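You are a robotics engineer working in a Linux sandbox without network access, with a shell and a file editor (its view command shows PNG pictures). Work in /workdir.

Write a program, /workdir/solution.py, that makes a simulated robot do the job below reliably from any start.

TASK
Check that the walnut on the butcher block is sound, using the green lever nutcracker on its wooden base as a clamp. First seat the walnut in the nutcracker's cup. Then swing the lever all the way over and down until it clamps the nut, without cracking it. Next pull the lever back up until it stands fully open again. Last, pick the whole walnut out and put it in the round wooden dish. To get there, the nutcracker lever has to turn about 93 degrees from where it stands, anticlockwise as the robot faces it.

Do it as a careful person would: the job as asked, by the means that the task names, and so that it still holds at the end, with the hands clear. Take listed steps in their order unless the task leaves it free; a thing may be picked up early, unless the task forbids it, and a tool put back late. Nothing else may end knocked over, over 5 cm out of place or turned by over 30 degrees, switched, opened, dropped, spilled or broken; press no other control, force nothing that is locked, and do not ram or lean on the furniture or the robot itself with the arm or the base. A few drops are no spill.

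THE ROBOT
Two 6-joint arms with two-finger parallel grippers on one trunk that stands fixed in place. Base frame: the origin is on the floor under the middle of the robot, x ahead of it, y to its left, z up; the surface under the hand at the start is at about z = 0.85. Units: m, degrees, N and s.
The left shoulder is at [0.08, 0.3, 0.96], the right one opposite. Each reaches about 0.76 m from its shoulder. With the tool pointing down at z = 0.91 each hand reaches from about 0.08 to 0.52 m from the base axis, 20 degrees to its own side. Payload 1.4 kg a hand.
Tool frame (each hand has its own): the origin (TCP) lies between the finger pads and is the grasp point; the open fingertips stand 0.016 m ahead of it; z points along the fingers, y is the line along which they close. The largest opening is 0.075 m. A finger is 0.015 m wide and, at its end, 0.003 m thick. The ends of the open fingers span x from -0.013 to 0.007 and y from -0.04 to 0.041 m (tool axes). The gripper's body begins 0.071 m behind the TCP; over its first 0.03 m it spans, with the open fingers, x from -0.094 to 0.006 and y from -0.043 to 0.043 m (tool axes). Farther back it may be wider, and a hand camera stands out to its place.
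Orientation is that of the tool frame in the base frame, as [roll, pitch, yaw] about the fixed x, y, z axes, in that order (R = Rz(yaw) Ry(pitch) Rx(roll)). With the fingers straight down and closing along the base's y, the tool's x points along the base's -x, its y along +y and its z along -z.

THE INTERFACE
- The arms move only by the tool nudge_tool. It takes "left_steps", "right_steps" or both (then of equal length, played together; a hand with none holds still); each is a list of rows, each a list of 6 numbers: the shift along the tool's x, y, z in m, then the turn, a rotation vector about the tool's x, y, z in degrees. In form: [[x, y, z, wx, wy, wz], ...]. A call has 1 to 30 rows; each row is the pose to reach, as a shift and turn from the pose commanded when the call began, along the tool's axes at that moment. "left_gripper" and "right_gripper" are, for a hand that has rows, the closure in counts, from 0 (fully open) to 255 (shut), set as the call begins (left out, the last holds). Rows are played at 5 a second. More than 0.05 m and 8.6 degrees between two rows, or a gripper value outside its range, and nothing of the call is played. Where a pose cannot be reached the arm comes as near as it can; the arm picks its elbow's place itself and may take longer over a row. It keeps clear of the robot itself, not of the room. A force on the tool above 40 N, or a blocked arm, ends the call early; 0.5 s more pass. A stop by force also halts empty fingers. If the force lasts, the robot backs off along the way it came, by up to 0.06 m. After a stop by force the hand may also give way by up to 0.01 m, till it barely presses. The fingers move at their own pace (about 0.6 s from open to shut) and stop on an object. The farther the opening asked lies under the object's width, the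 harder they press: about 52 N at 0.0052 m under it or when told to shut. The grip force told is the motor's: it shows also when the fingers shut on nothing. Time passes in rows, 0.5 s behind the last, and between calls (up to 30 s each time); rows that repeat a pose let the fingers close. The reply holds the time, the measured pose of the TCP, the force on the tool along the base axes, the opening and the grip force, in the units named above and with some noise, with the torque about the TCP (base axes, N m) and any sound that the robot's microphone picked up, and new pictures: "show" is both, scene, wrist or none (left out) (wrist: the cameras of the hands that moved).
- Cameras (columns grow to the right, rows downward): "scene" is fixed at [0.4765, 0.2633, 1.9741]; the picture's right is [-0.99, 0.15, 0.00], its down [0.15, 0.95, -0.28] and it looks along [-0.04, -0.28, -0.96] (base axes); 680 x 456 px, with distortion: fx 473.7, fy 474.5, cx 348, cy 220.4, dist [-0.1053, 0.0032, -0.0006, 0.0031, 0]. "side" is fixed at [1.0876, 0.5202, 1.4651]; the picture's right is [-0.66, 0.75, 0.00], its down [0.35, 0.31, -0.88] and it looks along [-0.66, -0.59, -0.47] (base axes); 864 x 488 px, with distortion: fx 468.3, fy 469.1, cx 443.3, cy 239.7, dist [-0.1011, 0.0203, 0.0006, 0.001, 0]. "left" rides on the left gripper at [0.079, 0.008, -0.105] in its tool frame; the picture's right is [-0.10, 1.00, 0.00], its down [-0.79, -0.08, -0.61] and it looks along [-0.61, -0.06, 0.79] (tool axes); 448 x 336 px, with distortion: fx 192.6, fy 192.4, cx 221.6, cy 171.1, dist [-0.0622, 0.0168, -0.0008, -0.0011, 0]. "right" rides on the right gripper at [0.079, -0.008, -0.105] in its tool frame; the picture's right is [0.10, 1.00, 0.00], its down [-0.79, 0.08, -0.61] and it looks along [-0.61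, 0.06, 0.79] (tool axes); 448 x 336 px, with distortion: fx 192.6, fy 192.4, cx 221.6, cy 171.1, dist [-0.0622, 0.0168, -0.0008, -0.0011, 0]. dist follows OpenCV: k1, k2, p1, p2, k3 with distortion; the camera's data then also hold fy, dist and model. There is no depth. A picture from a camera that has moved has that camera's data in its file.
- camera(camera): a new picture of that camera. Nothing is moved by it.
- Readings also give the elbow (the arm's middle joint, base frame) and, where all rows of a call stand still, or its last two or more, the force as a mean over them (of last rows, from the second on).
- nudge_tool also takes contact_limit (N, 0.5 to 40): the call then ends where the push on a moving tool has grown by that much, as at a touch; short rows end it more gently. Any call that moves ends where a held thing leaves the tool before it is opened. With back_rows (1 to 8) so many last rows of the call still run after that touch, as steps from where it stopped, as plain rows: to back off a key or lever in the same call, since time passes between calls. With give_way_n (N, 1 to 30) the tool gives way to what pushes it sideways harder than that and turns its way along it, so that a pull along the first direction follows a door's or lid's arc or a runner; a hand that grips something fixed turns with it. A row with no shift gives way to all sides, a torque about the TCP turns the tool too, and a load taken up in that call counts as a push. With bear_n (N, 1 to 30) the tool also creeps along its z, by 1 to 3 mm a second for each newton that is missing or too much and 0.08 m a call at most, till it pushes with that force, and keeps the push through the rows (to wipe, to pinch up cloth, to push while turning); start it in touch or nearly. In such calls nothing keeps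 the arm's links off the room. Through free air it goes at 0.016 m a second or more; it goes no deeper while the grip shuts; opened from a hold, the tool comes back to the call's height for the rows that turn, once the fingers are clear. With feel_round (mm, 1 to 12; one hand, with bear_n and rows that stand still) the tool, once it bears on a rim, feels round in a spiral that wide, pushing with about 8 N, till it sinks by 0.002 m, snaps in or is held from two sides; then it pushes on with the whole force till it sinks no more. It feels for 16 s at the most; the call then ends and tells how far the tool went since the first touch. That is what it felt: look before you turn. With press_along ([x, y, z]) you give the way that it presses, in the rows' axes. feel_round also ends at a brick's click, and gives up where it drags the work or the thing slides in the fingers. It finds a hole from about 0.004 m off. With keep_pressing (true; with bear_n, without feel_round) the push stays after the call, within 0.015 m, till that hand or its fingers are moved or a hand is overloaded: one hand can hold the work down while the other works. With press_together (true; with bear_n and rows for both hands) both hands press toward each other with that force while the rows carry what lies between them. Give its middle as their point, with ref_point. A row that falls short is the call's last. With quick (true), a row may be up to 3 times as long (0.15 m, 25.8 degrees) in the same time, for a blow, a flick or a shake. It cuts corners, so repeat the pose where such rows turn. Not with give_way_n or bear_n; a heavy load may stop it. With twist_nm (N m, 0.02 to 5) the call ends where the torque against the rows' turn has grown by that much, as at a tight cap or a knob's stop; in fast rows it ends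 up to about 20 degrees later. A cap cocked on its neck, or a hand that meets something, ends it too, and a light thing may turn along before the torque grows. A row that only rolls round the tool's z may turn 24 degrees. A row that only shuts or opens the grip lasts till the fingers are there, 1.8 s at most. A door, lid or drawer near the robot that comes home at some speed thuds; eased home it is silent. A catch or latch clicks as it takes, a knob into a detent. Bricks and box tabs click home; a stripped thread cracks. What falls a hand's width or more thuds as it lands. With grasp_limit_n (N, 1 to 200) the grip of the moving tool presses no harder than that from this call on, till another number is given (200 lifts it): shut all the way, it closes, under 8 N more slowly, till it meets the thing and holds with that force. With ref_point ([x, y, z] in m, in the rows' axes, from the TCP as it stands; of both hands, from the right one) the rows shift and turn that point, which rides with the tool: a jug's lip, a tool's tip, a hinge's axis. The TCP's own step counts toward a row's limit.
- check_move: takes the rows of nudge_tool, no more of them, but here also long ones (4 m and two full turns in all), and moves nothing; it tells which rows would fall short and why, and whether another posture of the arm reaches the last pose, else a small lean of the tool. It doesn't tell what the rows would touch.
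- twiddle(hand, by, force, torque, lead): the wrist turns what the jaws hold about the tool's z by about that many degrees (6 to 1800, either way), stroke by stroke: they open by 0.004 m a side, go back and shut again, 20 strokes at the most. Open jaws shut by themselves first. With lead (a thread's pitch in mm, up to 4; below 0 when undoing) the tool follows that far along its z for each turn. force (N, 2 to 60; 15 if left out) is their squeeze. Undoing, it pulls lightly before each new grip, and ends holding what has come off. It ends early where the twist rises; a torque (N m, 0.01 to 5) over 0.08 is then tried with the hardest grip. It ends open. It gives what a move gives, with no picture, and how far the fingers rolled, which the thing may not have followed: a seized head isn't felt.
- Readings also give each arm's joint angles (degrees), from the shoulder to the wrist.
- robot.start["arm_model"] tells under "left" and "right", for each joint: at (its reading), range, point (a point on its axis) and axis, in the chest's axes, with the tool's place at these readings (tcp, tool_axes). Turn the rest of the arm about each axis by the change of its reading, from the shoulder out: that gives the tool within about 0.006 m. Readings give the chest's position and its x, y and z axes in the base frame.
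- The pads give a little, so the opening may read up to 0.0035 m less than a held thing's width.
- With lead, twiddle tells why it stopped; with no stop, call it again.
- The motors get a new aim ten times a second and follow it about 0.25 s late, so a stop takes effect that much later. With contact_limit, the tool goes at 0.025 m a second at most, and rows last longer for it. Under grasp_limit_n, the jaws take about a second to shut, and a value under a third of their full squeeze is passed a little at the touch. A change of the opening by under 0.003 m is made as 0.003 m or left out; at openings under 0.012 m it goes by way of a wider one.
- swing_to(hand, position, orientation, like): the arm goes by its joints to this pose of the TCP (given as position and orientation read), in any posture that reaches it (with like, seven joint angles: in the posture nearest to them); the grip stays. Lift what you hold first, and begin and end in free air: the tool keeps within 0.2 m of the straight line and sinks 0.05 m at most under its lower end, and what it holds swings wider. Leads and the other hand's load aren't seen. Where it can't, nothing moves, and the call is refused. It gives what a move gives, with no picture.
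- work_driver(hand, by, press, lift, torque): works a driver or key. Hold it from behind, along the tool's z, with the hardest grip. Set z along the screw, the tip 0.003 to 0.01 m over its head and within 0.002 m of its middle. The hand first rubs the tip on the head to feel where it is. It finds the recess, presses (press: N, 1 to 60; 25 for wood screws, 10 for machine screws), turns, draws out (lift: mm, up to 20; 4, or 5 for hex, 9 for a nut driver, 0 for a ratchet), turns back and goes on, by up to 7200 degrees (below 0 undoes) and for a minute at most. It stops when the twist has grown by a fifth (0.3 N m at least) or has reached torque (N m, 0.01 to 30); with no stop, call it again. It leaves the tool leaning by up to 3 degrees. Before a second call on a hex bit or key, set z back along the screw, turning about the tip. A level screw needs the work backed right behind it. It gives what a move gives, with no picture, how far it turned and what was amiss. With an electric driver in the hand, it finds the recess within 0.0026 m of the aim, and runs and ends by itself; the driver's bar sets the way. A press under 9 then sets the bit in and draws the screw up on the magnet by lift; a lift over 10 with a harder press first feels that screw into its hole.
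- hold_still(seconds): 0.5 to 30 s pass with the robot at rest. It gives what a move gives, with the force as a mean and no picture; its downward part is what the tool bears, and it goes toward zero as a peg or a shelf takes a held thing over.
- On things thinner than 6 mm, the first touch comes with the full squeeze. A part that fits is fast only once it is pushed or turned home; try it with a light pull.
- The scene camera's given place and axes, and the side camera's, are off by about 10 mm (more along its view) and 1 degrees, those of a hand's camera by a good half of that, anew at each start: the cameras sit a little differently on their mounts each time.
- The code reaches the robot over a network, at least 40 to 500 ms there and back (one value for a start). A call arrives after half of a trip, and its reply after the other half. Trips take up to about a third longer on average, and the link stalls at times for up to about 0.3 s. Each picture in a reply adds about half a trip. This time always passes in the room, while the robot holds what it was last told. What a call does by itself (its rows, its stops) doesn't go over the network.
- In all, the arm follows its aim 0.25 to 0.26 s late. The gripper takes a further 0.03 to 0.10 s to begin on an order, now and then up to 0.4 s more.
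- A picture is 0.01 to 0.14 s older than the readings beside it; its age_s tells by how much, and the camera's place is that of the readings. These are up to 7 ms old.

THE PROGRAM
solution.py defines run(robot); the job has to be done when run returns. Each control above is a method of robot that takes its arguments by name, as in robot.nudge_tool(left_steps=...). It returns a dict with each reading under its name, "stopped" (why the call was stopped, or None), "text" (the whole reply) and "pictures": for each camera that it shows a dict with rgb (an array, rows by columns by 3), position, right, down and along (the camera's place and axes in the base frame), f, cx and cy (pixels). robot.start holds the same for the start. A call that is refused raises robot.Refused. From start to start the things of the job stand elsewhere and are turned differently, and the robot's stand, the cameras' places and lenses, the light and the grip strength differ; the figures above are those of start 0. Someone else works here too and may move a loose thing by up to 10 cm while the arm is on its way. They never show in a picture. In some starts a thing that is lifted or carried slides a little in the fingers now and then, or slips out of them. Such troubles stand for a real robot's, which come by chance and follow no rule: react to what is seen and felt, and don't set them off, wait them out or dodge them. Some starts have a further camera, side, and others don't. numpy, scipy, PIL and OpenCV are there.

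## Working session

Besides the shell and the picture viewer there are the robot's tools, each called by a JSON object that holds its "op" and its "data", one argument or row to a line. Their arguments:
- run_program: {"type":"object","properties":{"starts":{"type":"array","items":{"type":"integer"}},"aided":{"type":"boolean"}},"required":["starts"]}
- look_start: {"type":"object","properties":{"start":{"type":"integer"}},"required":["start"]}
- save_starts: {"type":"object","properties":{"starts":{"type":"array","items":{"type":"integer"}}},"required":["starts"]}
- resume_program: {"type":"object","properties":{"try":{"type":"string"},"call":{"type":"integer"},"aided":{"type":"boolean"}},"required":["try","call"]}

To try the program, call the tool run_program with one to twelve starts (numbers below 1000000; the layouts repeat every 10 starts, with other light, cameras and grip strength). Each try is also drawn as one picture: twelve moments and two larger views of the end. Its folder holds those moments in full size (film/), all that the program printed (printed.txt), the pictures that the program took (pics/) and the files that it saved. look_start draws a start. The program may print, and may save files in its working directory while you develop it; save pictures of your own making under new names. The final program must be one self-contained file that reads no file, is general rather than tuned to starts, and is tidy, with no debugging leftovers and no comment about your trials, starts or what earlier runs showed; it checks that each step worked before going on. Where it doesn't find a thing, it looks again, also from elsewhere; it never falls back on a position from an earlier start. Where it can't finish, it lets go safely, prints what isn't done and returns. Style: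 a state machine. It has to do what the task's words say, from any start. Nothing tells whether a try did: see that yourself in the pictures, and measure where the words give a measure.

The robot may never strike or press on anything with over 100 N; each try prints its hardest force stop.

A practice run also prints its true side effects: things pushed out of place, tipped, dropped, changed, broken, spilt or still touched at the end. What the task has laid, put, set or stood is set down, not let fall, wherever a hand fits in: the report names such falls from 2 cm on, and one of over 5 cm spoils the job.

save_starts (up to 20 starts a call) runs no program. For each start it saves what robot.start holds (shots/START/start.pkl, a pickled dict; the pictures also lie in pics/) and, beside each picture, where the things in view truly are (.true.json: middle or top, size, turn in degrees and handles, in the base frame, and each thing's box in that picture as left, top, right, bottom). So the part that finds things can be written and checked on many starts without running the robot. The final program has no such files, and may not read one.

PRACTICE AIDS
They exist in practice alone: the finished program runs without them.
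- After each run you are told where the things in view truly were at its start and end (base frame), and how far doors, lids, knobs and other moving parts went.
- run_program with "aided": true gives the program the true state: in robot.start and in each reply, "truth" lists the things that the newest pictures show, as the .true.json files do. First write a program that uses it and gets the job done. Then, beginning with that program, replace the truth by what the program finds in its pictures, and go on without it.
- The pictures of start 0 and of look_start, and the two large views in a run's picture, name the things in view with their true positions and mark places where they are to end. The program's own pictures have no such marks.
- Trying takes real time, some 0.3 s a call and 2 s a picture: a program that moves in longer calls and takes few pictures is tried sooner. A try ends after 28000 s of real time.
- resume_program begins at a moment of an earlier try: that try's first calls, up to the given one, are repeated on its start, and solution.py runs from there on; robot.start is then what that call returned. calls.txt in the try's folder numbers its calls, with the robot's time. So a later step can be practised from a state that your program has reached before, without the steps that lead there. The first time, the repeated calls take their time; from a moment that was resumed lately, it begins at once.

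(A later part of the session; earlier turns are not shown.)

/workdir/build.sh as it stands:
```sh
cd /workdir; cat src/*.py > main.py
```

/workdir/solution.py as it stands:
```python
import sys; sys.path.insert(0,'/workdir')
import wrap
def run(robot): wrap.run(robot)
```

```bash
cd /workdir && cat src/d_arm.py
```

```text
# ---------------------------------------------------------------- the room and the arms

def box_distance(points, xs, ys, zs):
    low, high = np.array([xs, ys, zs]).T
    beyond = np.maximum(low - points, points - high)
    return np.linalg.norm(np.maximum(beyond, 0), axis=-1) + np.minimum(beyond.max(-1), 0)


def rod_distance(points, start, end, radius):
    along = np.subtract(end, start)
    part = np.clip((points - start) @ along / (along @ along), 0, 1)
    return np.linalg.norm(points - start - part[..., None] * along, axis=-1) - radius


class Room:
    """What is believed about the table: the nutcracker's frame, its lever, the dish, the nut,
    and the decoys, places that looked like the nut from afar but not from near."""

    def __init__(self):
        self.cracker = self.dish = self.nut = None
        self.lever, self.decoys = LEVER_OPEN, []

    def cracker_parts(self):
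        return base_parts() + lever_parts(self.lever)

    def on_cracker(self, points):
        return apply(inverse(self.cracker), points)

    def floor(self, points):
        """Height of the surface on which a nut would lie at these places."""
        x, y, _ = np.moveaxis(self.on_cracker(points), -1, 0)
        height = np.where((x > BOARD_X[0]) & (x < BOARD_X[1]) & (abs(y) < BOARD_Y[1]), BOARD_TOP, 0.0)
        height = np.where((abs(x) < CUP_X[1]) & (abs(y) < CUP_Y[1]), CUP_FLOOR, height)
        return TABLE + np.where(self.from_dish(points) < DISH_RADIUS, DISH_FLOOR, height)

    def from_dish(self, points):
        if self.dish is None:
            return np.full(np.shape(points)[:-1], 1.0)
        return np.linalg.norm(np.asarray(points)[..., :2] - self.dish[:2], axis=-1)

    def in_cup(self, point):
        return np.abs(self.on_cracker(point)[:2]).max() < 0.022

    def in_dish(self, point):
        return self.from_dish(point) < DISH_RADIUS - NUT_RADIUS

    def resting(self, points):
        """The middles of nuts that lie at these places."""
        return points * (1, 1, 0) + (self.floor(points) + NUT_RADIUS)[..., None] * UP

    def free(self, points):
        """Where a nut could lie: not on the dish's rim, the cup's wall or the posts."""
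        own = self.on_cracker(points)
        metal = box_distance(own, (POSTS[0][0], CUP_X[1]), CUP_Y, (-1, 1))
        return (np.abs(self.from_dish(points) - 0.08) > 0.012) & ((metal > 0.008) | (np.abs(own[:, :2]).max(1) < 0.02))

    def gap(self, balls, with_lever=True):
        """The least distance of the balls from the table, the nutcracker and the dish."""
        points = self.on_cracker(balls[..., :3])
        profile = np.stack([self.from_dish(balls[..., :3]), points[..., 2]], -1)
        gaps = [points[..., 2], box_distance(points, BOARD_X, BOARD_Y, (-1, BOARD_TOP)),
                box_distance(points, CUP_X, CUP_Y, (-1, CUP_RIM)), box_distance(points, *POSTS),
                rod_distance(profile, (0, DISH_FLOOR), (DISH_FLOOR_RADIUS, DISH_FLOOR), 0),
                rod_distance(profile, (DISH_FLOOR_RADIUS, DISH_FLOOR), (DISH_RADIUS, DISH_RIM), 0.002)]
        if with_lever:
            points = apply(inverse(lever_frame(self.lever)), points)
            gaps += [box_distance(points, *LEVER_BAR), box_distance(points, *LEVER_JAW),
                     rod_distance(points, *LEVER_CRANK), rod_distance(points, *LEVER_HANDLE)]
        return (np.minimum.reduce(gaps) - balls[..., 3]).min(-1)


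class Kinematics:
    """One arm's joints, for whole lists of poses at a time."""

    def __init__(self, start, side):
        model = start["arm_model"][side]
        chest = pose(start["chest position"], np.array(start["chest axes"], float).T)
        used = np.linalg.norm(model["axis"], axis=1) > 0.5
        self.rest, self.limits = np.radians(model["at"])[used], np.radians(model["range"])[used]
        self.points = apply(chest, model["point"])[used]
        axes = (np.array(model["axis"]) @ chest[:3, :3].T)[used]
        self.axes = axes / np.linalg.norm(axes, axis=1, keepdims=True)
        self.tool = chest @ pose(model["tcp"], turn(turn_vector(np.array(model["tool_axes"]).T)))

    def forward(self, angles):
        """Tool poses, and each joint's point and axis."""
        frames = np.tile(np.eye(4), (len(angles), 1, 1))
        points, axes = [], []
        for point, axis, change in zip(self.points, self.axes, (angles - self.rest).T):
            points.append(frames[:, :3, :3] @ point + frames[:, :3, 3])
            axes.append(frames[:, :3, :3] @ axis)
            step = np.tile(np.eye(4), (len(angles), 1, 1))
            step[:, :3, :3] = turn(np.outer(change, axis))
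            step[:, :3, 3] = point - step[:, :3, :3] @ point
            frames = frames @ step
        return frames @ self.tool, np.stack(points, 1), np.stack(axes, 1)

    def solve(self, poses):
        """For each pose: degrees left to the nearest joint limit (below 0 if out of reach),
        the elbow's bend, and balls that cover the wrist and the forearm."""
        angles = np.tile(self.rest, (len(poses), 1))
        for _ in range(30):
            tools, points, axes = self.forward(angles)
            miss = np.c_[poses[:, :3, 3] - tools[:, :3, 3],
                         0.2 * turn_vector(poses[:, :3, :3] @ tools[:, :3, :3].transpose(0, 2, 1))]
            if np.abs(miss).max() < 2e-4:
                break
            slopes = np.concatenate([np.cross(axes, tools[:, None, :3, 3] - points), 0.2 * axes], -1)
            step = np.linalg.solve(slopes @ slopes.transpose(0, 2, 1) + 1e-4 * np.eye(6), slopes @ miss[..., None])[..., 0]
            angles = np.clip(angles + step / np.maximum(1, np.abs(step).max(1, keepdims=True) / 0.4), *self.limits.T)
        spare = np.degrees(np.minimum(angles - self.limits[:, 0], self.limits[:, 1] - angles).min(1))
        motor = axes[:, 4] * np.sign(self.axes[4, 0])
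        balls = [(points[:, 4] + out * motor, 0.032) for out in (0, 0.035)]
        balls += [(points[:, 3] + part * (points[:, 2] - points[:, 3]), 0.045) for part in np.linspace(0, 1, 6)]
        balls = np.stack([np.c_[centre, np.full(len(poses), radius)] for centre, radius in balls], 1)
        return np.where(np.abs(miss).max(1) < 1e-3, spare, -1), np.degrees(angles[:, 2]), balls


class Arm:
    """One arm. Its methods take true poses; error is the true pose less the one that is read."""

    def __init__(self, robot, side, room):
        self.robot, self.side, self.room = robot, side, room
        self.sign = 1 if side == "left" else -1
        self.kinematics = Kinematics(robot.start, side)
        self.reply = robot.start
        self.command, self.command_known = self.read(), True
        self.error, self.doubt = np.zeros(6), spread((0.025, 0.025, 0.012), 3.5)
        self.located = False
        self.mount = None
        self.held = None
        self.parked = False

    def read(self):
        return pose(self.reply[self.side + "_position"], about("xyz", self.reply[self.side + "_orientation"]))

    def where(self):
        return displaced(self.read(), self.error)

    @property
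    def opening(self):
        return self.reply[self.side + "_opening"]

    def holds_nut(self):
        return 0.02 < self.opening < 0.042 and self.reply[self.side + "_gripper_force"] > 3

    # -- moving

    def play(self, commands, **options):
        """Send the motors through these poses."""
        self.parked = False
        for first in range(0, len(commands), 30):
            part, before = commands[first:first + 30], self.read()
            steps = [inverse(self.command) @ command for command in part]
            rows = [np.r_[step[:3, 3], np.degrees(turn_vector(step[:3, :3]))].tolist() for step in steps]
            self.reply = self.robot.nudge_tool(**{self.side + "_steps": rows}, show="none", **options)
            moved = difference(self.read(), before)
            growth = min(1, 0.0005 + (2.5 * np.linalg.norm(moved[:3]) + 0.4 * np.linalg.norm(moved[3:])) ** 2)
            self.doubt = self.doubt + growth * (spread(0.016, 2.5) - self.doubt * self.located)
            if self.reply["stopped"] or "out of reach" in self.reply["text"]:
                self.command, self.command_known = self.read(), False
                raise Setback(f"the {self.side} arm fell short: {self.reply['stopped'] or 'out of reach'}")
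            self.command = part[-1]
        if self.held is not None and not self.holds_nut():
            raise Setback("the walnut slipped out of the fingers")

    def follow(self, poses, step=0.02):
        """Move along straight lines through these true poses."""
        corners = [self.command] + [displaced(target, -self.error) for target in poses]
        self.play([row for a, b in zip(corners, corners[1:]) if not np.allclose(a, b)
                   for row in between(a, b, step)])

    def settle(self, target, tolerance, tries=4):
        """Bring the tool onto a pose nearby, leading the command as far as the joints' friction asks."""
        aim = displaced(target, -self.error)
        for _ in range(tries):
            miss = difference(aim, self.read())
            if (np.abs(miss[:3]) < tolerance).all() and np.linalg.norm(miss[3:]) < 0.03:
                break
            miss[:3] *= np.abs(miss[:3]) > 0.5 * np.asarray(tolerance)
            lead = difference(displaced(self.command, miss), aim)
            lead /= max(1, np.linalg.norm(lead[:3]) / 0.016, np.linalg.norm(lead[3:]) / 0.06)
            rows = between(self.command, displaced(aim, lead), 0.008, 3)
            self.play(rows + rows[-1:])
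        return np.linalg.norm(aim[:3, 3] - self.read()[:3, 3])

    def rise(self):
        above = shifted(self.where(), HOVER * UP)
        self.follow([above], 0.008)
        self.settle(above, 0.003, 2)

    def set_fingers(self, opening, force=200):
        closure = int(round(255 * (1 - opening / MAX_OPENING)))
        self.play([self.command] * (3 if opening else 6), **{self.side + "_gripper": closure, "grasp_limit_n": force})

    # -- planning

    def hand_gap(self, poses, balls, with_lever=True):
        """For each true pose, the gap between the room and these balls that ride with the tool."""
        placed = np.tile(balls, (len(poses), 1, 1))
        placed[..., :3] = balls[:, :3] @ poses[:, :3, :3].transpose(0, 2, 1) + poses[:, None, :3, 3]
        return self.room.gap(placed, with_lever)

    def assess(self, poses, balls, with_lever=True):
        """For each true pose: degrees left to a joint limit, the elbow's bend, and the gap to the room."""
        spare, elbow, arm = self.kinematics.solve(np.array([displaced(p, -self.error) for p in poses]))
        arm[..., :3] += self.error[:3]
        return spare, elbow, np.minimum(self.room.gap(arm, with_lever), self.hand_gap(poses, balls, with_lever))

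    def best_grip(self, centre, hold, opening, wanted_tilt=None):
        """The best pose that has the tool's point hold at centre, and its worth (below 0: none fits)."""
        reach = centre - self.kinematics.points[0]
        straight = np.degrees(np.arctan2(reach[1], reach[0]))
        aside, tilt = box(range(-70, 71, 5), range(20, 61, 4), [0])[:, :2].T
        poses = np.array([pose(centre - axes @ hold, axes) for axes in map(pointing, straight + aside, tilt)])
        balls = hand_balls(opening)
        low, high = (self.assess(np.array([shifted(p, up * UP) for p in poses]), balls) for up in (0, HOVER))
        spare, elbow, gap = np.minimum(low, high)
        clear = self.hand_gap(poses, balls[balls[:, 3] > 0])
        worth = (1000 * np.minimum(clear, 0.02) + 0.25 * np.minimum(elbow, 50) + 0.2 * np.minimum(spare, 20)
                 - 0.03 * np.abs(aside) - (0.1 * tilt if wanted_tilt is None else 0.5 * np.abs(tilt - wanted_tilt)))
        worth[(spare < 3) | (elbow < 28) | (gap < 0.004)] = -1
        return poses[worth.argmax()], worth.max()

    def balls(self):
        balls = hand_balls(self.opening)
        return balls if self.held is None else np.vstack([balls, np.r_[self.held, NUT_RADIUS + 0.002]])

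    def vantage(self, grip):
        """A pose near the grip that is well clear of everything and has the work in view."""
        shifts = box((0, -0.025, -0.05), (0, 0.025, -0.025, 0.05, -0.05), (0.04, 0.055, 0.07))
        poses = np.array([shifted(grip, shift) for shift in shifts])
        spare, elbow, gap = self.assess(poses, self.balls())
        worth = np.minimum(gap, 0.045) - 0.15 * np.linalg.norm(shifts, axis=1) - (spare < 4) - (elbow < 30)
        return poses[worth.argmax()]

    def travel(self, target, step=0.025):
        """Go to a pose by the shortest of a set of detours that keeps clear of the room."""
        start, balls = self.where(), self.balls()
        detours = box((0, -0.04, -0.08, -0.13), (0, 0.05, -0.05), (0, 0.025, 0.06))
        routes = [[start, shifted(start, a), shifted(target, b), target] for a in detours for b in detours]
        routes.sort(key=lambda route: np.linalg.norm(np.diff([p[:3, 3] for p in route], axis=0), axis=1).sum())
        _, _, end_gaps = self.assess(np.array([start, target]), balls)
        known = {}

        def free(a, b):
            key = a.tobytes() + b.tobytes()
            if key not in known:
                poses = np.array(between(a, b, 0.015, 8))
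                spare, elbow, gap = self.assess(poses, balls)
                away = [np.linalg.norm(poses[:, :3, 3] - end[:3, 3], axis=1) for end in (start, target)]
                wanted = np.minimum(0.02, np.minimum(*[g - 0.003 + 0.15 * d for g, d in zip(end_gaps, away)]))
                known[key] = (gap >= wanted).all() and (spare >= 0).all() and (elbow > 18).all()
            return known[key]

        for route in routes:
            if free(*route[:2]) and free(*route[2:]) and free(*route[1:3]):
                self.follow(route[1:], step)
                if self.settle(target, 0.008, 2) > 0.012:
                    raise Setback(f"the {self.side} arm did not get where it was sent")
                return
        raise Setback(f"the {self.side} arm has no free way")

    def park_pose(self, out=0.40):
        return pose((0.26, self.sign * out, TABLE + 0.15), pointing(self.sign * 20, 20))

    def park(self):
        """Go out of the fixed cameras' way; there a command that was lost track of is set anew."""
        if not self.parked:
            self.travel(self.park_pose(), 0.035)
            if not self.command_known:
                self.command, self.command_known = self.read(), True
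                angles = Rotation.from_matrix(self.command[:3, :3]).as_euler("xyz", degrees=True)
                self.reply = self.robot.swing_to(hand=self.side, position=self.command[:3, 3].tolist(),
                                                 orientation=angles.tolist())
            self.parked = True

    # -- seeing

    def picture(self):
        return self.robot.camera(camera=self.side)["pictures"][self.side]

    def calibrate_mount(self):
        """Find from the fingers' outline how the camera truly sits on the hand."""
        view = View(self.picture())
        given = inverse(inverse(self.read()) @ inverse(view.from_world))
        change, _, count, share = fit_outline(view, finger_parts(self.opening),
                                              lambda c: pose(c[:3], turn(c[3:])) @ given,
                                              spread((0.004, 0.004, 0.008), 0.5))
        self.mount = pose(change[:3], turn(change[3:])) @ given
        return count > 60 and share > 0.75

    def view(self):
        """A new picture, placed by what is believed about the hand."""
        view = View(self.picture())
        view.from_world = self.mount @ inverse(self.where())
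        view.covers = [apply(self.mount, vertices) for _, vertices in finger_parts(self.opening)]
        return view

    def look_round(self):
        """From the parked place, a picture of the table."""
        self.travel(pose((0.26, self.sign * 0.3, TABLE + 0.25), pointing(-self.sign * 35, 15)), 0.035)
        view = self.view()
        self.park()
        return view

    def look(self, at_dish=False):
        """Take a picture, and correct the hand's pose by the nutcracker or the dish, if that shows."""
        room, view, read = self.room, self.view(), self.read()
        nut = room.nut if self.held is None else apply(self.where(), self.held)
        view.covers.append(apply(view.from_world, ball(nut, 0.024)))
        parts, frame = (dish_parts(), pose(room.dish)) if at_dish else (room.cracker_parts(), room.cracker)
        change, doubt, count, share = fit_outline(
            view, parts, lambda c: self.mount @ inverse(displaced(read, self.error + c)) @ frame, self.doubt)
        view.covers.pop()
        view.located = count > 25 and share > 0.5
        if view.located:
            self.located = True
            self.error, self.doubt = self.error + change, doubt + spread(0.0006, 0.25)
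            view.from_world = self.mount @ inverse(self.where())
        view.fit = count, share
        return view

    def sight_nut(self):
        """Look for the walnut near its believed place; False if it is not there.

        A small miss is shared between that place and the hand's pose, by how sure each is."""
        room, view = self.room, self.look()
        seen = find_nut(view, room, room.nut)
        if seen is None:
            return False
        sideways = across(seen - inverse(view.from_world)[:3, 3])
        rows = sideways @ np.c_[np.eye(3), np.cross(np.eye(3), seen - self.where()[:3, 3]).T, -np.eye(3)]
        prior = np.diag([0] * 6 + [0.004, 0.004, 0.001]) ** 2
        prior[:6, :6] = self.doubt
        miss = sideways @ (room.nut - seen)
        weighed = np.linalg.solve(rows @ prior @ rows.T + 0.001 ** 2 * np.eye(2), miss)
        if miss @ weighed > 9:
            room.nut = room.resting(seen)
        else:
            change = prior @ rows.T @ weighed
            self.error, room.nut = self.error + change[:6], room.resting(room.nut + change[6:])
        return True
```

```bash
cd /workdir && cat src/e_job.py; cat wrap.py
```

```text
# ---------------------------------------------------------------- the job

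FLAT_HOLD, CUP_HOLD = np.array([-0.001, 0, 0.009]), np.array([0.002, 0, 0.0125])
FLAT_OPENING, CUP_OPENING = 0.06, 0.05
NUT_GRIP, HANDLE_GRIP, CLAMP_LAG = 25, 8, 13
MAX_STEPS, MAX_SETBACKS = 90, 10


class Job:
    """The state machine: each state is a method that returns the next one, or None at the end."""

    def __init__(self, robot):
        self.robot, self.room = robot, Room()
        self.arms = [Arm(robot, side, self.room) for side in ("left", "right")]
        self.arm = self.source = self.target = self.handle_grip = None
        self.clamped = False

    def run(self):
        state, setbacks = self.prepare, 0
        for _ in range(MAX_STEPS):
            try:
                state = state()
            except (Setback, self.robot.Refused) as trouble:
                print(f"{state.__name__}: {trouble}")
                state, setbacks = self.recover, setbacks + 1
            if state is None:
                return
            if setbacks > MAX_SETBACKS:
                break
        self.give_up()

    # -- looking round and deciding

    def prepare(self):
        """Lift the hands off the table and learn how their cameras sit."""
        for arm in self.arms:
            calibrated = arm.calibrate_mount()
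            arm.follow([shifted(arm.where(), 0.09 * UP)])
            if not calibrated:
                arm.calibrate_mount()
            arm.follow([arm.park_pose()], 0.035)
            arm.parked = True
        return self.survey

    def views(self):
        """Pictures of the whole table, the best viewpoint first."""
        yield View(self.robot.camera(camera="scene")["pictures"]["scene"])
        for arm in self.arms:
            yield arm.look_round()
        if "side" in self.robot.start["pictures"]:
            yield View(self.robot.camera(camera="side")["pictures"]["side"])

    def survey(self):
        """Find the nutcracker, the dish and the walnut anew. A walnut that a hand has just seen may be hidden."""
        room, missing = self.room, ["nutcracker", "dish", "walnut"]
        for arm in self.arms:
            arm.park()
        for view in self.views():
            cracker = find_cracker(view, room.lever)
            if cracker is None:
                continue
            if "nutcracker" in missing:
                room.cracker = cracker
                missing.remove("nutcracker")
            view.from_world = view.from_world @ cracker @ inverse(room.cracker)
            if "dish" in missing:
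                room.dish = find_dish(view, room.cracker)
                if room.dish is not None:
                    missing.remove("dish")
            if "walnut" in missing:
                nut = find_nut(view, room)
                if nut is not None:
                    room.nut = room.resting(nut)
                if room.nut is not None:
                    missing.remove("walnut")
            if not missing:
                return self.decide
        room.decoys = []
        raise Setback("not found: " + ", ".join(missing))

    def goal(self):
        if self.clamped:
            return self.room.resting(self.room.dish)
        return self.room.resting(self.room.cracker[:3, 3])

    def decide(self):
        room = self.room
        if room.in_cup(room.nut) and not self.clamped or room.lever < LEVER_OPEN - 4:
            return self.take_handle
        if self.clamped and room.in_dish(room.nut):
            return self.finish
        return self.pick

    def finish(self):
        print("Done: the walnut was clamped, the lever stands open and the walnut lies in the dish.")

    # -- moving the walnut

    def grip_at(self, arm, centre, hold=None, tilt=None):
        in_cup = self.room.in_cup(centre)
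        if hold is None:
            hold = CUP_HOLD if in_cup else FLAT_HOLD
        return arm.best_grip(centre, hold, CUP_OPENING if in_cup else FLAT_OPENING, tilt)

    def choose_carrier(self):
        """The arm that takes the walnut and where to: its goal, or the board for the other arm."""
        relay = self.room.resting(apply(self.room.cracker, (0.11, 0, 0)))
        places = (self.room.nut, self.goal(), relay)
        left, right = ([self.grip_at(arm, place)[1] for place in places] for arm in self.arms)
        plans = []
        for arm, own, other in zip(self.arms, (left, right), (right, left)):
            plans.append((min(own[0], own[1]), arm, places[1]))
            if np.linalg.norm(relay - self.room.nut) > 0.04:
                plans.append((0.8 * min(own[0], own[2], other[2], other[1]), arm, relay))
        worth, arm, target = max(plans, key=lambda plan: plan[0])
        if worth < 0:
            raise Setback("the walnut or its goal is out of reach")
        return arm, target

    def overview(self, arm):
        """Let a parked arm get its bearings from a safe distance, and check the lever in its picture."""
        room, self.arm = self.room, arm
        for aside, distance, tilt in ((10, 0.14, 52), (30, 0.18, 40)):
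            heading = -arm.sign * aside - 15 * (arm.sign > 0)
            place = room.cracker[:3, 3] + about("z", heading) @ (-distance, 0, 0.16)
            arm.travel(pose(place, pointing(heading, tilt)), 0.035)
            view = arm.look()
            if view.located:
                angle = find_lever(view, room.cracker, room.lever)
                view.lever = angle
                if angle is not None and abs(angle - room.lever) > 5:
                    room.lever = min(angle, LEVER_OPEN)
                    raise Setback(f"the lever stands at {angle:.0f} degrees")
                return view
        raise Setback(f"the nutcracker does not show in the {arm.side} hand's camera")

    def find_nut_from(self, *vantages):
        for vantage in vantages:
            self.arm.travel(vantage)
            if self.arm.sight_nut():
                return
        self.room.decoys.append(self.room.nut)
        self.room.nut = None
        raise Setback("the walnut is not where it was")

    def pick(self):
        """For the cup, take the walnut at the tilt it will be set down with, or it would roll there."""
        room = self.room
        arm, self.target = self.choose_carrier()
        self.overview(arm)
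        before = room.nut
        arm.set_fingers(CUP_OPENING if room.in_cup(before) else FLAT_OPENING)
        grip, _ = self.grip_at(arm, before)
        vantages = [arm.vantage(shifted(grip, lift * UP)) for lift in (0, 0.05)]
        self.find_nut_from(*vantages)
        if np.linalg.norm(room.nut - before) > 0.04 or room.in_cup(room.nut) != room.in_cup(before):
            raise Setback("the walnut has moved")
        tilt = tilt_of(self.grip_at(arm, self.target)[0]) if room.in_cup(self.target) else None
        grip, _ = self.grip_at(arm, room.nut, tilt=tilt)
        hold = apply(inverse(grip), room.nut)
        for _ in range(3):
            self.find_nut_from(shifted(grip, HOVER * UP), vantages[0])
            grip = shifted(grip, room.nut - apply(grip, hold))
            if np.linalg.norm(difference(shifted(grip, HOVER * UP), arm.where())[:3]) < 0.012:
                break
        else:
            raise Setback("the walnut keeps moving")
        arm.settle(shifted(grip, 0.022 * UP), (0.002, 0.002, 0.008))
        arm.follow([grip], 0.006)
        arm.settle(grip, 0.0018, 3)
        arm.set_fingers(0, NUT_GRIP)
        self.source, room.nut = room.nut, None
        if not arm.holds_nut():
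            raise Setback("the fingers missed the walnut")
        arm.held = apply(inverse(arm.where()), self.source) * (1, 0, 1)
        arm.rise()
        return self.place

    def place(self):
        room, arm = self.room, self.arm
        grip, _ = self.grip_at(arm, self.target, None if room.in_cup(self.target) else arm.held)
        grip = shifted(grip, (self.target - apply(grip, arm.held)) * (1, 1, 0) + 0.001 * UP)
        at_dish, located = room.in_dish(self.target), room.floor(self.target) == TABLE
        for stop in (arm.vantage(grip), shifted(grip, HOVER * UP)):
            arm.travel(stop, 0.015)
            located |= arm.look(at_dish).located
            if not located:
                raise Setback(f"the {'dish' if at_dish else 'nutcracker'} is not where it was")
        arm.settle(shifted(grip, 0.018 * UP), (0.002, 0.002, 0.008))
        arm.follow([grip], 0.005)
        arm.settle(grip, 0.0018, 3)
        arm.held, room.nut = None, self.target
        arm.set_fingers(arm.opening + 0.014)
        arm.rise()
        room.nut = find_nut(arm.look(at_dish), room, self.target)
        if room.nut is None:
            raise Setback("the walnut did not stay where it was set down")
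        return self.survey

    # -- working the lever

    def handle_pose(self, angle, grip):
        return self.room.cracker @ lever_frame(angle) @ grip

    def lever_angle(self):
        """The lever's angle as told by the hand that holds it."""
        point = apply(self.arm.where() @ inverse(self.handle_grip), HANDLE)
        x, _, z = self.room.on_cracker(point) - HINGE
        return np.degrees(np.arctan2(z, x) - np.arctan2(HANDLE[2], HANDLE[0]))

    def choose_handle_grip(self):
        """The arm, and its pose in the lever's frame, that can best follow the whole swing."""
        plans, angles = [], np.arange(LEVER_ON_NUT - 14, LEVER_OPEN + 8, 7)
        for arm, side, slant in itertools.product(self.arms, (-1, 1), (0, 6, 12, 18)):
            axes = about("y", -HANDLE_SLANT) @ np.array([(-1, 0, 0), (0, 0, side), (0, side, 0)]).T @ about("y", -slant)
            grip = pose(HANDLE + 0.004 * axes[:, 2], axes)
            poses = np.array([self.handle_pose(angle, grip) for angle in angles])
            spare, elbow, gap = arm.assess(poses, hand_balls(0.03), with_lever=False)
            worth = min(spare.min(), elbow.min() - 15, 1000 * gap[angles >= LEVER_ON_NUT].min(), 20) + 0.1 * min(elbow.min(), 60) - 0.1 * slant
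            plans.append((worth, arm, grip))
        worth, arm, grip = max(plans, key=lambda plan: plan[0])
        if worth < 0:
            raise Setback("no arm can follow the lever")
        return arm, grip

    def swing(self, to, step=3.0):
        count = int(np.ceil(abs(to - self.room.lever) / step))
        angles = np.linspace(self.room.lever, to, count + 1)[1:]
        self.arm.follow([self.handle_pose(angle, self.handle_grip) for angle in angles])
        self.room.lever = to
        if not 0.015 < self.arm.opening < 0.035:
            raise Setback("the handle slipped out of the fingers")

    def take_handle(self):
        room = self.room
        arm, grip = self.choose_handle_grip()
        view = self.overview(arm)
        arm.set_fingers(MAX_OPENING)
        at = self.handle_pose(room.lever, grip)
        before = shifted(at, -0.06 * at[:3, 2])
        arm.travel(before)
        arm.settle(before, 0.003, 2)
        cracker = find_cracker(next(self.views()), room.lever)
        if cracker is not None and np.linalg.norm(cracker[:3, 3] - room.cracker[:3, 3]) > 0.015:
            raise Setback("the nutcracker has moved")
        arm.follow([at], 0.012)
        arm.settle(at, 0.003, 2)
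        self.handle_grip = grip
        arm.set_fingers(0, HANDLE_GRIP)
        if not 0.015 < arm.opening < 0.035:
            raise Setback("the fingers missed the handle")
        return self.clamp if room.in_cup(room.nut) and not self.clamped else self.reopen

    def lean_on_stop(self, way, lag, limit):
        """Swing on in small steps till the lever trails the command by lag; its angle there."""
        while way * (self.room.lever - self.lever_angle()) < lag:
            if way * (self.room.lever - limit) > 0:
                raise Setback("the lever met no stop")
            self.swing(self.room.lever + 2 * way, 1.0)
        return self.lever_angle()

    def clamp(self):
        """The arm is a soft spring: a command that leads the handle by CLAMP_LAG presses with some 8 N."""
        self.swing(LEVER_ON_NUT + 8)
        angle = self.lean_on_stop(-1, CLAMP_LAG, LEVER_ON_NUT - CLAMP_LAG - 5)
        self.arm.play([self.arm.command] * 4)
        if abs(angle - LEVER_ON_NUT) > 6:
            raise Setback(f"the lever stopped at {angle:.0f} degrees, not on the walnut")
        self.clamped = True
        return self.reopen

    def reopen(self):
        self.swing(LEVER_OPEN - 4)
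        self.lean_on_stop(1, 3, LEVER_OPEN + 8)
        self.swing(self.lever_angle() + 1, 1.0)
        self.let_go_of_handle()
        return self.survey

    def let_go_of_handle(self):
        self.room.lever = min(self.lever_angle(), LEVER_OPEN)
        arm, self.handle_grip = self.arm, None
        arm.set_fingers(MAX_OPENING)
        here = arm.where()
        arm.follow([shifted(here, -0.06 * here[:3, 2])], 0.015)

    # -- setbacks

    def recover(self):
        """Let go of the handle, or take the walnut back to where it came from, and get clear."""
        arm = self.arm
        if self.handle_grip is not None:
            self.let_go_of_handle()
        elif arm is not None and not arm.parked:
            if not arm.holds_nut():
                arm.held = None
            arm.rise()
            if arm.held is not None:
                self.target = self.source
                return self.place
        return self.survey

    def give_up(self):
        try:
            if self.recover() == self.place:
                self.place()
            for arm in self.arms:
                arm.park()
        except (Setback, self.robot.Refused) as trouble:
            print(f"give_up: {trouble}")
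        room = self.room
        steps = {"seat the walnut in the cup": self.clamped or room.nut is not None and room.in_cup(room.nut),
                 "clamp it": self.clamped,
                 "open the lever again": self.clamped and room.lever > LEVER_OPEN - 4,
                 "put the walnut in the dish": self.clamped and room.nut is not None and room.in_dish(room.nut)}
        print("Not done: " + ("; ".join(step for step, done in steps.items() if not done) or "the last check") + ".")


def run(robot):
    Job(robot).run()
# development wrapper: records what the program sees, optionally stubs finders with the truth
import sys, pickle, time, numpy as np
sys.path.insert(0,'/workdir')
import main as m
np.set_printoptions(precision=4,suppress=True,linewidth=170)
U=np.r_[[1000]*3,[57.3]*3]
def say(*a):
    with open('trace.txt','a') as f: print(*a,file=f)
class Rec:
    def __init__(s,robot):
        s._r=robot;s.start=robot.start;s.Refused=robot.Refused;s.truth={};s.note(robot.start);s.n=0;s.clock=0;s.state='';s.views=[];s.pic=None;s.calls=[]
    def note(s,r):
        for x in r.get('truth') or []: s.truth[x['name']]=x
    def __getattr__(s,name):
        f=getattr(s._r,name)
        def g(**k):
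            r=f(**k);s.n+=1;s.note(r);s.clock=r.get('clock',s.clock)
            if name=='camera': s.pic=r['pictures'][k['camera']];s.cam=k['camera']
            s.calls.append((s.n,s.state,name,k,{a:b for a,b in r.items() if a!='pictures'}))
            if r.get('stopped') : say('   STOPPED',r['stopped'])
            if 'ound' in r.get('text','') and name!='camera': say('   text',s.n,[l for l in r['text'].split('\n') if 'ound' in l])
            return r
        return g
def run(robot,patch=None):
    rb=Rec(robot)
    def keep(kind,view,**k):
        rb.views.append(dict(kind=kind,state=rb.state,n=rb.n,cam=rb.cam,pic=rb.pic,from_world=view.from_world.copy(),covers=view.covers,truth=dict(rb.truth),**k))
    look=m.Arm.look
    def look2(a,*x,**k):
        e0,d0=a.error.copy(),a.doubt.copy();nut=None if a.room.nut is None else a.room.nut.copy()
        v=look(a,*x,**k);at_dish=bool(x and x[0])
        say('   look',rb.n,a.side,'fit',v.fit[0],'%.2f'%v.fit[1],'err',(a.error*U).round(1),'sd',(np.sqrt(np.diag(a.doubt))*U).round(1))
        keep('look',v,at_dish=at_dish,located=v.located,read=a.read(),error0=e0,doubt0=d0,error=a.error.copy(),doubt=a.doubt.copy(),mount=a.mount,opening=a.opening,held=a.held,nut=nut,cracker=a.room.cracker,lever=a.room.lever,dish=a.room.dish)
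        return v
    m.Arm.look=look2
    settle=m.Arm.settle
    def settle2(a,t,*x,**k):
        n=rb.n;r=settle(a,t,*x,**k)
        if rb.n>n: say('   settle',rb.n,'calls',rb.n-n,'miss',(m.difference(t,a.where())*U).round(1),'lead',(m.difference(a.command,a.read())*U).round(1)[:3],'F',a.reply[a.side+'_force'],'op',a.opening,'nut',rb.truth.get('walnut',{}).get('centre'))
        return r
    m.Arm.settle=settle2
    lean=m.Job.lean_on_stop
    def lean2(j,*x):
        r=lean(j,*x);a=j.arm;say('   lean cmd %.1f is %.1f'%(j.room.lever,r),a.reply[a.side+'_force'],a.opening,a.reply[a.side+'_joint angles']);return r
    m.Job.lean_on_stop=lean2
    fc=m.find_cracker
    def fc2(view,lever):
        w0=view.from_world.copy();r=fc(view,lever);T=rb.truth
        keep('scene',view,found=r,from_world0=w0,lever=lever)
        if r is None: say('   cracker NONE',rb.cam)
        elif 'nutcracker cup' in T:
            c=T['nutcracker cup'];say('   cracker',rb.n,rb.cam,(m.difference(r,m.pose(c['top'][:2]+[m.TABLE],m.about('z',c['yaw'])))*U).round(1)[[0,1,5]])
        else: say('   cracker',rb.n,rb.cam,r[:2,3])
        return r
    m.find_cracker=fc2
    def totrue(room,p):
        c=rb.truth['nutcracker cup'];return m.apply(m.pose(c['top'][:2]+[m.TABLE],m.about('z',c['yaw'])),room.on_cracker(p))
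    fn=m.find_nut
    def fn2(view,room,*x,**k):
        r=fn(view,room,*x,**k)
        say('   nut',rb.n,rb.cam,'%.2f'%getattr(view,'match',0),r,'' if r is None or 'walnut' not in rb.truth else ((totrue(room,r)-rb.truth['walnut']['centre'])*1000).round(1))
        if rb.views and rb.views[-1]['n']==rb.n: rb.views[-1]['seen']=r
        return r
    m.find_nut=fn2
    sn=m.Arm.sight_nut
    def sn2(a):
        r=sn(a)
        if r: say('   sight err',(a.error*U).round(1),'nut',a.room.nut,'' if 'walnut' not in rb.truth else ((totrue(a.room,a.room.nut)-rb.truth['walnut']['centre'])*1000).round(1))
        return r
    m.Arm.sight_nut=sn2
    fl=m.find_lever
    def fl2(*x):
        r=fl(*x);say('   lever seen',r);return r
    m.find_lever=fl2
    for name in [n for n in('prepare','survey','search','decide','pick','place','take_handle','clamp','reopen','recover','finish','give_up') if hasattr(m.Job,n)]:
        def mk(f,name):
            def g(self):
                rb.state=name;say('%s call %d t=%.1f'%(name,rb.n,rb.clock),'nut',self.room.nut,'true',rb.truth.get('walnut',{}).get('centre'),'lever',rb.truth.get('nutcracker lever',{}).get('now'))
                try: return f(self)
                except m.Setback as e: say('   SETBACK',e);raise
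            g.__name__=name;return g
        setattr(m.Job,name,mk(getattr(m.Job,name),name))
    if patch: patch(m,rb)
    try: m.run(rb)
    finally:
        pickle.dump(dict(start=robot.start,views=rb.views,calls=rb.calls),open('log.pkl','wb'))
```

```bash
cd /workdir && cp solution.py dev_solution.py && sh build.sh && cp main.py solution.py && python -c "import solution" && echo ok
```

```text
ok
```

{"op": "run_program", "data": {
  "starts": [110,121,132,143,154,165]
}}

```text
start 110: the program ran to its end; ended at 222 s after 120 calls; force stops 0; side effects: none; picture: runs/012_start110/film.png
truly, at the start (base frame, m): walnut middle [0.589, 0.304, 0.865], turned 76.0 degrees; nutcracker cup top [0.54, -0.03, 0.871], turned 90.0 degrees; nutcracker lever middle [0.54, -0.093, 1.043], turned to 95.0 degrees (shut -9.0, open 95.0); nut dish middle [0.55, -0.328, 0.866], turned 160.0 degrees; lever nutcracker middle [0.54, 0.05, 0.883], turned 90.0 degrees; flour crock middle [0.49, -0.697, 0.995], turned 180.0 degrees; butter churn middle [0.82, 0.32, 0.938], turned -90.0 degrees; churn crank middle [0.82, 0.297, 0.971], turned to -0.0 degrees (shut 0.0, open 360.0)
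truly, at the end (base frame, m): walnut middle [0.543, -0.322, 0.869], turned 13.0 degrees; nutcracker cup top [0.54, -0.03, 0.871], turned 90.0 degrees; nutcracker lever middle [0.54, -0.093, 1.043], turned to 95.0 degrees (shut -9.0, open 95.0); nut dish middle [0.55, -0.328, 0.866], turned 160.0 degrees; flour crock middle [0.49, -0.697, 0.995], turned 180.0 degrees; crock lid middle [0.49, -0.697, 1.174], turned 180.0 degrees
truly, parts that move: nutcracker lever turns from -9 (shut) to 95 (open) degrees: 95 at the start, 2.1 to 95 on the way, 95 at the end; churn crank turns from 0 (shut) to 360 (open) degrees: -0 at the start, -0 to -0 on the way, -0 at the end; coffee mill crank turns from 0 (shut) to 360 (open) degrees: 0 at the start, 0 to 0 on the way, 0 at the end
Done: the walnut was clamped, the lever stands open and the walnut lies in the dish.

start 121: the program ran to its end; ended at 182 s after 101 calls; force stops 0; side effects: none; picture: runs/012_start121/film.png
truly, at the start (base frame, m): walnut middle [0.526, 0.168, 0.865], turned -16.0 degrees; nutcracker cup top [0.54, -0.13, 0.871], turned 90.0 degrees; nutcracker lever middle [0.54, -0.193, 1.043], turned to 95.0 degrees (shut -9.0, open 95.0); nut dish middle [0.622, -0.347, 0.866], turned 114.0 degrees; lever nutcracker middle [0.54, -0.05, 0.883], turned 90.0 degrees; tin cup middle [0.797, -0.47, 0.892], turned -180.0 degrees; butter churn middle [0.82, 0.22, 0.938], turned -90.0 degrees; churn crank middle [0.82, 0.197, 0.971], turned to -0.0 degrees (shut 0.0, open 360.0)
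truly, at the end (base frame, m): walnut middle [0.62, -0.332, 0.87], turned -40.0 degrees; nutcracker cup top [0.545, -0.131, 0.871], turned 86.0 degrees; nutcracker lever middle [0.541, -0.193, 1.043], turned to 95.0 degrees (shut -9.0, open 95.0); nut dish middle [0.622, -0.347, 0.866], turned 114.0 degrees
truly, parts that move: nutcracker lever turns from -9 (shut) to 95 (open) degrees: 95 at the start, 1.7 to 95 on the way, 95 at the end; churn crank turns from 0 (shut) to 360 (open) degrees: -0 at the start, -0 to -0 on the way, -0 at the end; coffee mill crank turns from 0 (shut) to 360 (open) degrees: 0 at the start, 0 to 0 on the way, 0 at the end
Done: the walnut was clamped, the lever stands open and the walnut lies in the dish.

start 132: the program ran to its end; ended at 215 s after 118 calls; force stops 0; side effects: none; picture: runs/012_start132/film.png
truly, at the start (base frame, m): walnut middle [0.403, 0.256, 0.865], turned -103.0 degrees; nutcracker cup top [0.54, -0.03, 0.871], turned 90.0 degrees; nutcracker lever middle [0.54, -0.093, 1.043], turned to 95.0 degrees (shut -9.0, open 95.0); nut dish middle [0.488, -0.32, 0.866], turned 155.0 degrees; lever nutcracker middle [0.54, 0.05, 0.883], turned 90.0 degrees; flour crock middle [0.49, -0.697, 0.995], turned 180.0 degrees
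truly, at the end (base frame, m): walnut middle [0.474, -0.326, 0.871], turned -178.0 degrees; nutcracker cup top [0.539, -0.03, 0.871], turned 91.0 degrees; nutcracker lever middle [0.54, -0.093, 1.043], turned to 95.0 degrees (shut -9.0, open 95.0); nut dish middle [0.488, -0.32, 0.866], turned 155.0 degrees; flour crock middle [0.49, -0.697, 0.995], turned 180.0 degrees; crock lid middle [0.49, -0.697, 1.174], turned 180.0 degrees
truly, parts that move: nutcracker lever turns from -9 (shut) to 95 (open) degrees: 95 at the start, 1.8 to 95 on the way, 95 at the end; churn crank turns from 0 (shut) to 360 (open) degrees: -0 at the start, -0 to -0 on the way, -0 at the end; coffee mill crank turns from 0 (shut) to 360 (open) degrees: 0 at the start, 0 to 0 on the way, 0 at the end
Done: the walnut was clamped, the lever stands open and the walnut lies in the dish.

start 143: the program ran to its end; ended at 239 s after 115 calls; force stops 0; side effects: none; picture: runs/012_start143/film.png
truly, at the start (base frame, m): walnut middle [0.51, 0.278, 0.865], turned 48.0 degrees; nutcracker cup top [0.54, -0.08, 0.871], turned 90.0 degrees; nutcracker lever middle [0.54, -0.143, 1.043], turned to 95.0 degrees (shut -9.0, open 95.0); nut dish middle [0.585, -0.313, 0.866], turned 39.0 degrees; lever nutcracker middle [0.54, 0.0, 0.883], turned 90.0 degrees; tin cup middle [0.797, -0.42, 0.892], turned -180.0 degrees
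truly, at the end (base frame, m): walnut middle [0.582, -0.313, 0.87], turned -8.0 degrees; nutcracker cup top [0.541, -0.079, 0.871], turned 89.0 degrees; nutcracker lever middle [0.54, -0.142, 1.043], turned to 95.0 degrees (shut -9.0, open 95.0); nut dish middle [0.585, -0.313, 0.866], turned 39.0 degrees; flour crock middle [0.49, -0.747, 0.995], turned 180.0 degrees; crock lid middle [0.49, -0.747, 1.174], turned 180.0 degrees
truly, parts that move: nutcracker lever turns from -9 (shut) to 95 (open) degrees: 95 at the start, 1.9 to 95 on the way, 95 at the end; churn crank turns from 0 (shut) to 360 (open) degrees: -0 at the start, -0 to -0 on the way, -0 at the end; coffee mill crank turns from 0 (shut) to 360 (open) degrees: 0 at the start, 0 to 0 on the way, 0 at the end
Done: the walnut was clamped, the lever stands open and the walnut lies in the dish.

start 154: the program ran to its end; ended at 235 s after 124 calls; force stops 0; side effects: nut dish was pushed out of place; picture: runs/012_start154/film.png
truly, at the start (base frame, m): walnut middle [0.403, 0.234, 0.865], turned 33.0 degrees; nutcracker cup top [0.54, -0.03, 0.871], turned 90.0 degrees; nutcracker lever middle [0.54, -0.093, 1.043], turned to 95.0 degrees (shut -9.0, open 95.0); nut dish middle [0.619, -0.215, 0.866], turned 176.0 degrees; lever nutcracker middle [0.54, 0.05, 0.883], turned 90.0 degrees; flour crock middle [0.49, -0.697, 0.995], turned 180.0 degrees; butter churn middle [0.82, 0.32, 0.938], turned -90.0 degrees; churn crank middle [0.82, 0.297, 0.971], turned to -0.0 degrees (shut 0.0, open 360.0)
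truly, at the end (base frame, m): walnut middle [0.581, -0.228, 0.869], turned -15.0 degrees; nutcracker cup top [0.54, -0.031, 0.871], turned 90.0 degrees; nutcracker lever middle [0.54, -0.094, 1.043], turned to 95.0 degrees (shut -9.0, open 95.0); nut dish middle [0.577, -0.244, 0.866], turned 171.0 degrees; flour crock middle [0.49, -0.697, 0.995], turned 180.0 degrees; crock lid middle [0.49, -0.697, 1.174], turned 180.0 degrees
truly, parts that move: nutcracker lever turns from -9 (shut) to 95 (open) degrees: 95 at the start, 1.8 to 95 on the way, 95 at the end; churn crank turns from 0 (shut) to 360 (open) degrees: -0 at the start, -0 to -0 on the way, -0 at the end; coffee mill crank turns from 0 (shut) to 360 (open) degrees: 0 at the start, 0 to 0 on the way, 0 at the end
survey: the left arm has no free way
Done: the walnut was clamped, the lever stands open and the walnut lies in the dish.

start 165: the program ran to its end; ended at 225 s after 120 calls; force stops 0; side effects: none; picture: runs/012_start165/film.png
truly, at the start (base frame, m): walnut middle [0.394, 0.204, 0.865], turned -13.0 degrees; nutcracker cup top [0.54, -0.08, 0.871], turned 90.0 degrees; nutcracker lever middle [0.54, -0.143, 1.043], turned to 95.0 degrees (shut -9.0, open 95.0); nut dish middle [0.533, -0.305, 0.866], turned 48.0 degrees; lever nutcracker middle [0.54, 0.0, 0.883], turned 90.0 degrees; tin cup middle [0.797, -0.42, 0.892], turned -180.0 degrees; butter churn middle [0.82, 0.27, 0.938], turned -90.0 degrees; churn crank middle [0.82, 0.247, 0.971], turned to -0.0 degrees (shut 0.0, open 360.0)
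truly, at the end (base frame, m): walnut middle [0.516, -0.31, 0.869], turned -93.0 degrees; nutcracker cup top [0.54, -0.08, 0.871], turned 90.0 degrees; nutcracker lever middle [0.54, -0.143, 1.043], turned to 95.0 degrees (shut -9.0, open 95.0); nut dish middle [0.533, -0.305, 0.866], turned 48.0 degrees; flour crock middle [0.49, -0.747, 0.995], turned 180.0 degrees; crock lid middle [0.49, -0.747, 1.174], turned 180.0 degrees
truly, parts that move: nutcracker lever turns from -9 (shut) to 95 (open) degrees: 95 at the start, 1.7 to 95 on the way, 95 at the end; churn crank turns from 0 (shut) to 360 (open) degrees: -0 at the start, -0 to -0 on the way, -0 at the end; coffee mill crank turns from 0 (shut) to 360 (open) degrees: 0 at the start, 0 to 0 on the way, 0 at the end
Done: the walnut was clamped, the lever stands open and the walnut lies in the dish.
```

View /workdir/runs/012_start154/film.png

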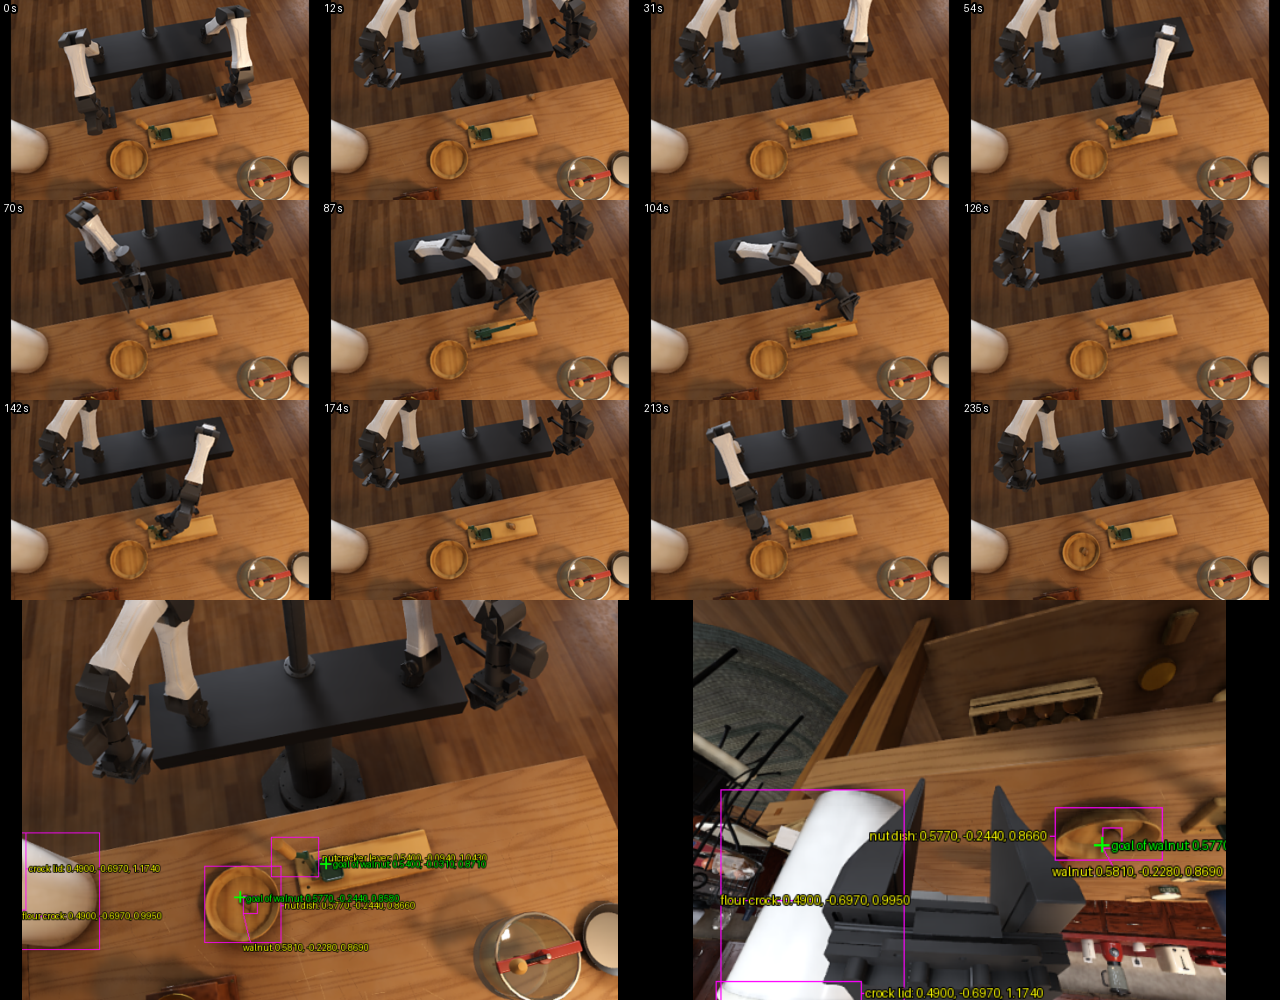

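```bash
cd /workdir && ls runs/012_start154 runs/012_start154/pics runs/012_start154/film && cut -c1-200 runs/012_start154/calls.txt | head -130
```

```text
runs/012_start154:
calls.txt
film
film.png
pics
printed.txt
solution.py

runs/012_start154/film:
00_0s.png
01_12s.png
02_31s.png
03_54s.png
04_70s.png
05_87s.png
06_104s.png
07_126s.png
08_142s.png
09_174s.png
10_213s.png
11_235s.png

runs/012_start154/pics:
000_left.json
000_left.png
000_right.json
000_right.png
000_scene.json
000_scene.png
000_side.json
000_side.png
001_left.json
001_left.png
004_right.json
004_right.png
008_scene.json
008_scene.png
009_scene.json
009_scene.png
012_left.json
012_left.png
016_left.json
016_left.png
018_left.json
018_left.png
028_left.json
028_left.png
030_left.json
030_left.png
038_left.json
038_left.png
040_scene.json
040_scene.png
043_right.json
043_right.png
048_scene.json
048_scene.png
083_scene.json
083_scene.png
086_left.json
086_left.png
089_left.json
089_left.png
092_left.json
092_left.png
102_left.json
102_left.png
105_left.json
105_left.png
114_left.json
114_left.png
116_scene.json
116_scene.png
118_right.json
118_right.png
122_right.json
122_right.png
124_right.json
124_right.png
137_right.json
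137_right.png
139_right.json
139_right.png
149_right.json
149_right.png
151_scene.json
151_scene.png
1 0.2 s camera
2 2.3 s nudge_tool
3 4.1 s nudge_tool
4 4.4 s camera
5 6.4 s nudge_tool
6 8.2 s nudge_tool
7 8.5 s camera
8 11.8 s camera
9 19.5 s nudge_tool
10 19.8 s camera
11 21.8 s nudge_tool
12 24.9 s nudge_tool
13 25.2 s camera
14 28.0 s nudge_tool
15 28.3 s camera
16 30.6 s nudge_tool
17 31.8 s nudge_tool
18 35.0 s nudge_tool
19 36.8 s nudge_tool
20 38.0 s nudge_tool
21 42.9 s nudge_tool
22 43.2 s camera
23 45.1 s nudge_tool
24 45.4 s camera
25 47.1 s nudge_tool
26 48.5 s nudge_tool
27 49.6 s nudge_tool
28 52.1 s nudge_tool
29 53.7 s nudge_tool
30 53.9 s camera
31 58.6 s nudge_tool
32 58.9 s camera
33 64.8 s nudge_tool
34 65.1 s camera
35 66.9 s nudge_tool
36 70.0 s nudge_tool
37 71.1 s nudge_tool
38 71.4 s camera
39 74.7 s nudge_tool
40 80.2 s nudge_tool
41 86.9 s nudge_tool
42 88.0 s nudge_tool
43 89.2 s nudge_tool
44 90.4 s nudge_tool
45 91.6 s nudge_tool
46 92.8 s nudge_tool
47 94.0 s nudge_tool
48 95.2 s nudge_tool
49 96.4 s nudge_tool
50 98.1 s nudge_tool
51 99.3 s nudge_tool
52 101.1 s nudge_tool
53 102.3 s nudge_tool
54 103.9 s nudge_tool
55 110.6 s nudge_tool
56 112.5 s nudge_tool
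57 113.7 s nudge_tool
58 114.9 s nudge_tool
59 116.0 s nudge_tool
60 117.2 s nudge_tool
61 118.9 s nudge_tool
62 120.7 s nudge_tool
63 122.5 s nudge_tool
64 126.5 s nudge_tool
65 126.7 s camera
66 133.9 s nudge_tool
67 134.2 s camera
68 136.5 s nudge_tool
69 139.4 s nudge_tool
70 139.6 s camera
71 141.7 s nudge_tool
72 142.0 s camera
73 143.8 s nudge_tool
74 145.2 s nudge_tool
75 146.6 s nudge_tool
76 149.4 s nudge_tool
77 151.3 s nudge_tool
78 152.5 s nudge_tool
79 153.6 s nudge_tool
80 156.6 s nudge_tool
81 156.9 s camera
82 158.7 s nudge_tool
83 159.0 s camera
84 160.6 s nudge_tool
85 162.3 s nudge_tool
86 163.6 s nudge_tool
87 165.2 s nudge_tool
88 167.0 s nudge_tool
89 168.2 s nudge_tool
90 169.4 s nudge_tool
91 169.7 s camera
92 173.8 s nudge_tool
93 174.1 s camera
94 181.2 s nudge_tool
95 181.4 s camera
96 183.4 s nudge_tool
97 186.8 s nudge_tool
98 187.1 s camera
99 189.0 s nudge_tool
100 189.3 s camera
101 191.0 s nudge_tool
102 192.4 s nudge_tool
103 193.6 s nudge_tool
104 194.9 s nudge_tool
105 198.1 s nudge_tool
106 199.9 s nudge_tool
107 201.3 s nudge_tool
108 202.6 s nudge_tool
109 212.6 s nudge_tool
110 215.0 s nudge_tool
111 215.3 s camera
112 217.2 s nudge_tool
113 217.5 s camera
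114 219.2 s nudge_tool
115 220.8 s nudge_tool
116 222.0 s nudge_tool
117 223.2 s nudge_tool
118 224.4 s nudge_tool
119 226.1 s nudge_tool
120 228.4 s nudge_tool
121 229.8 s nudge_tool
122 230.0 s camera
123 234.0 s nudge_tool
124 234.3 s camera
```

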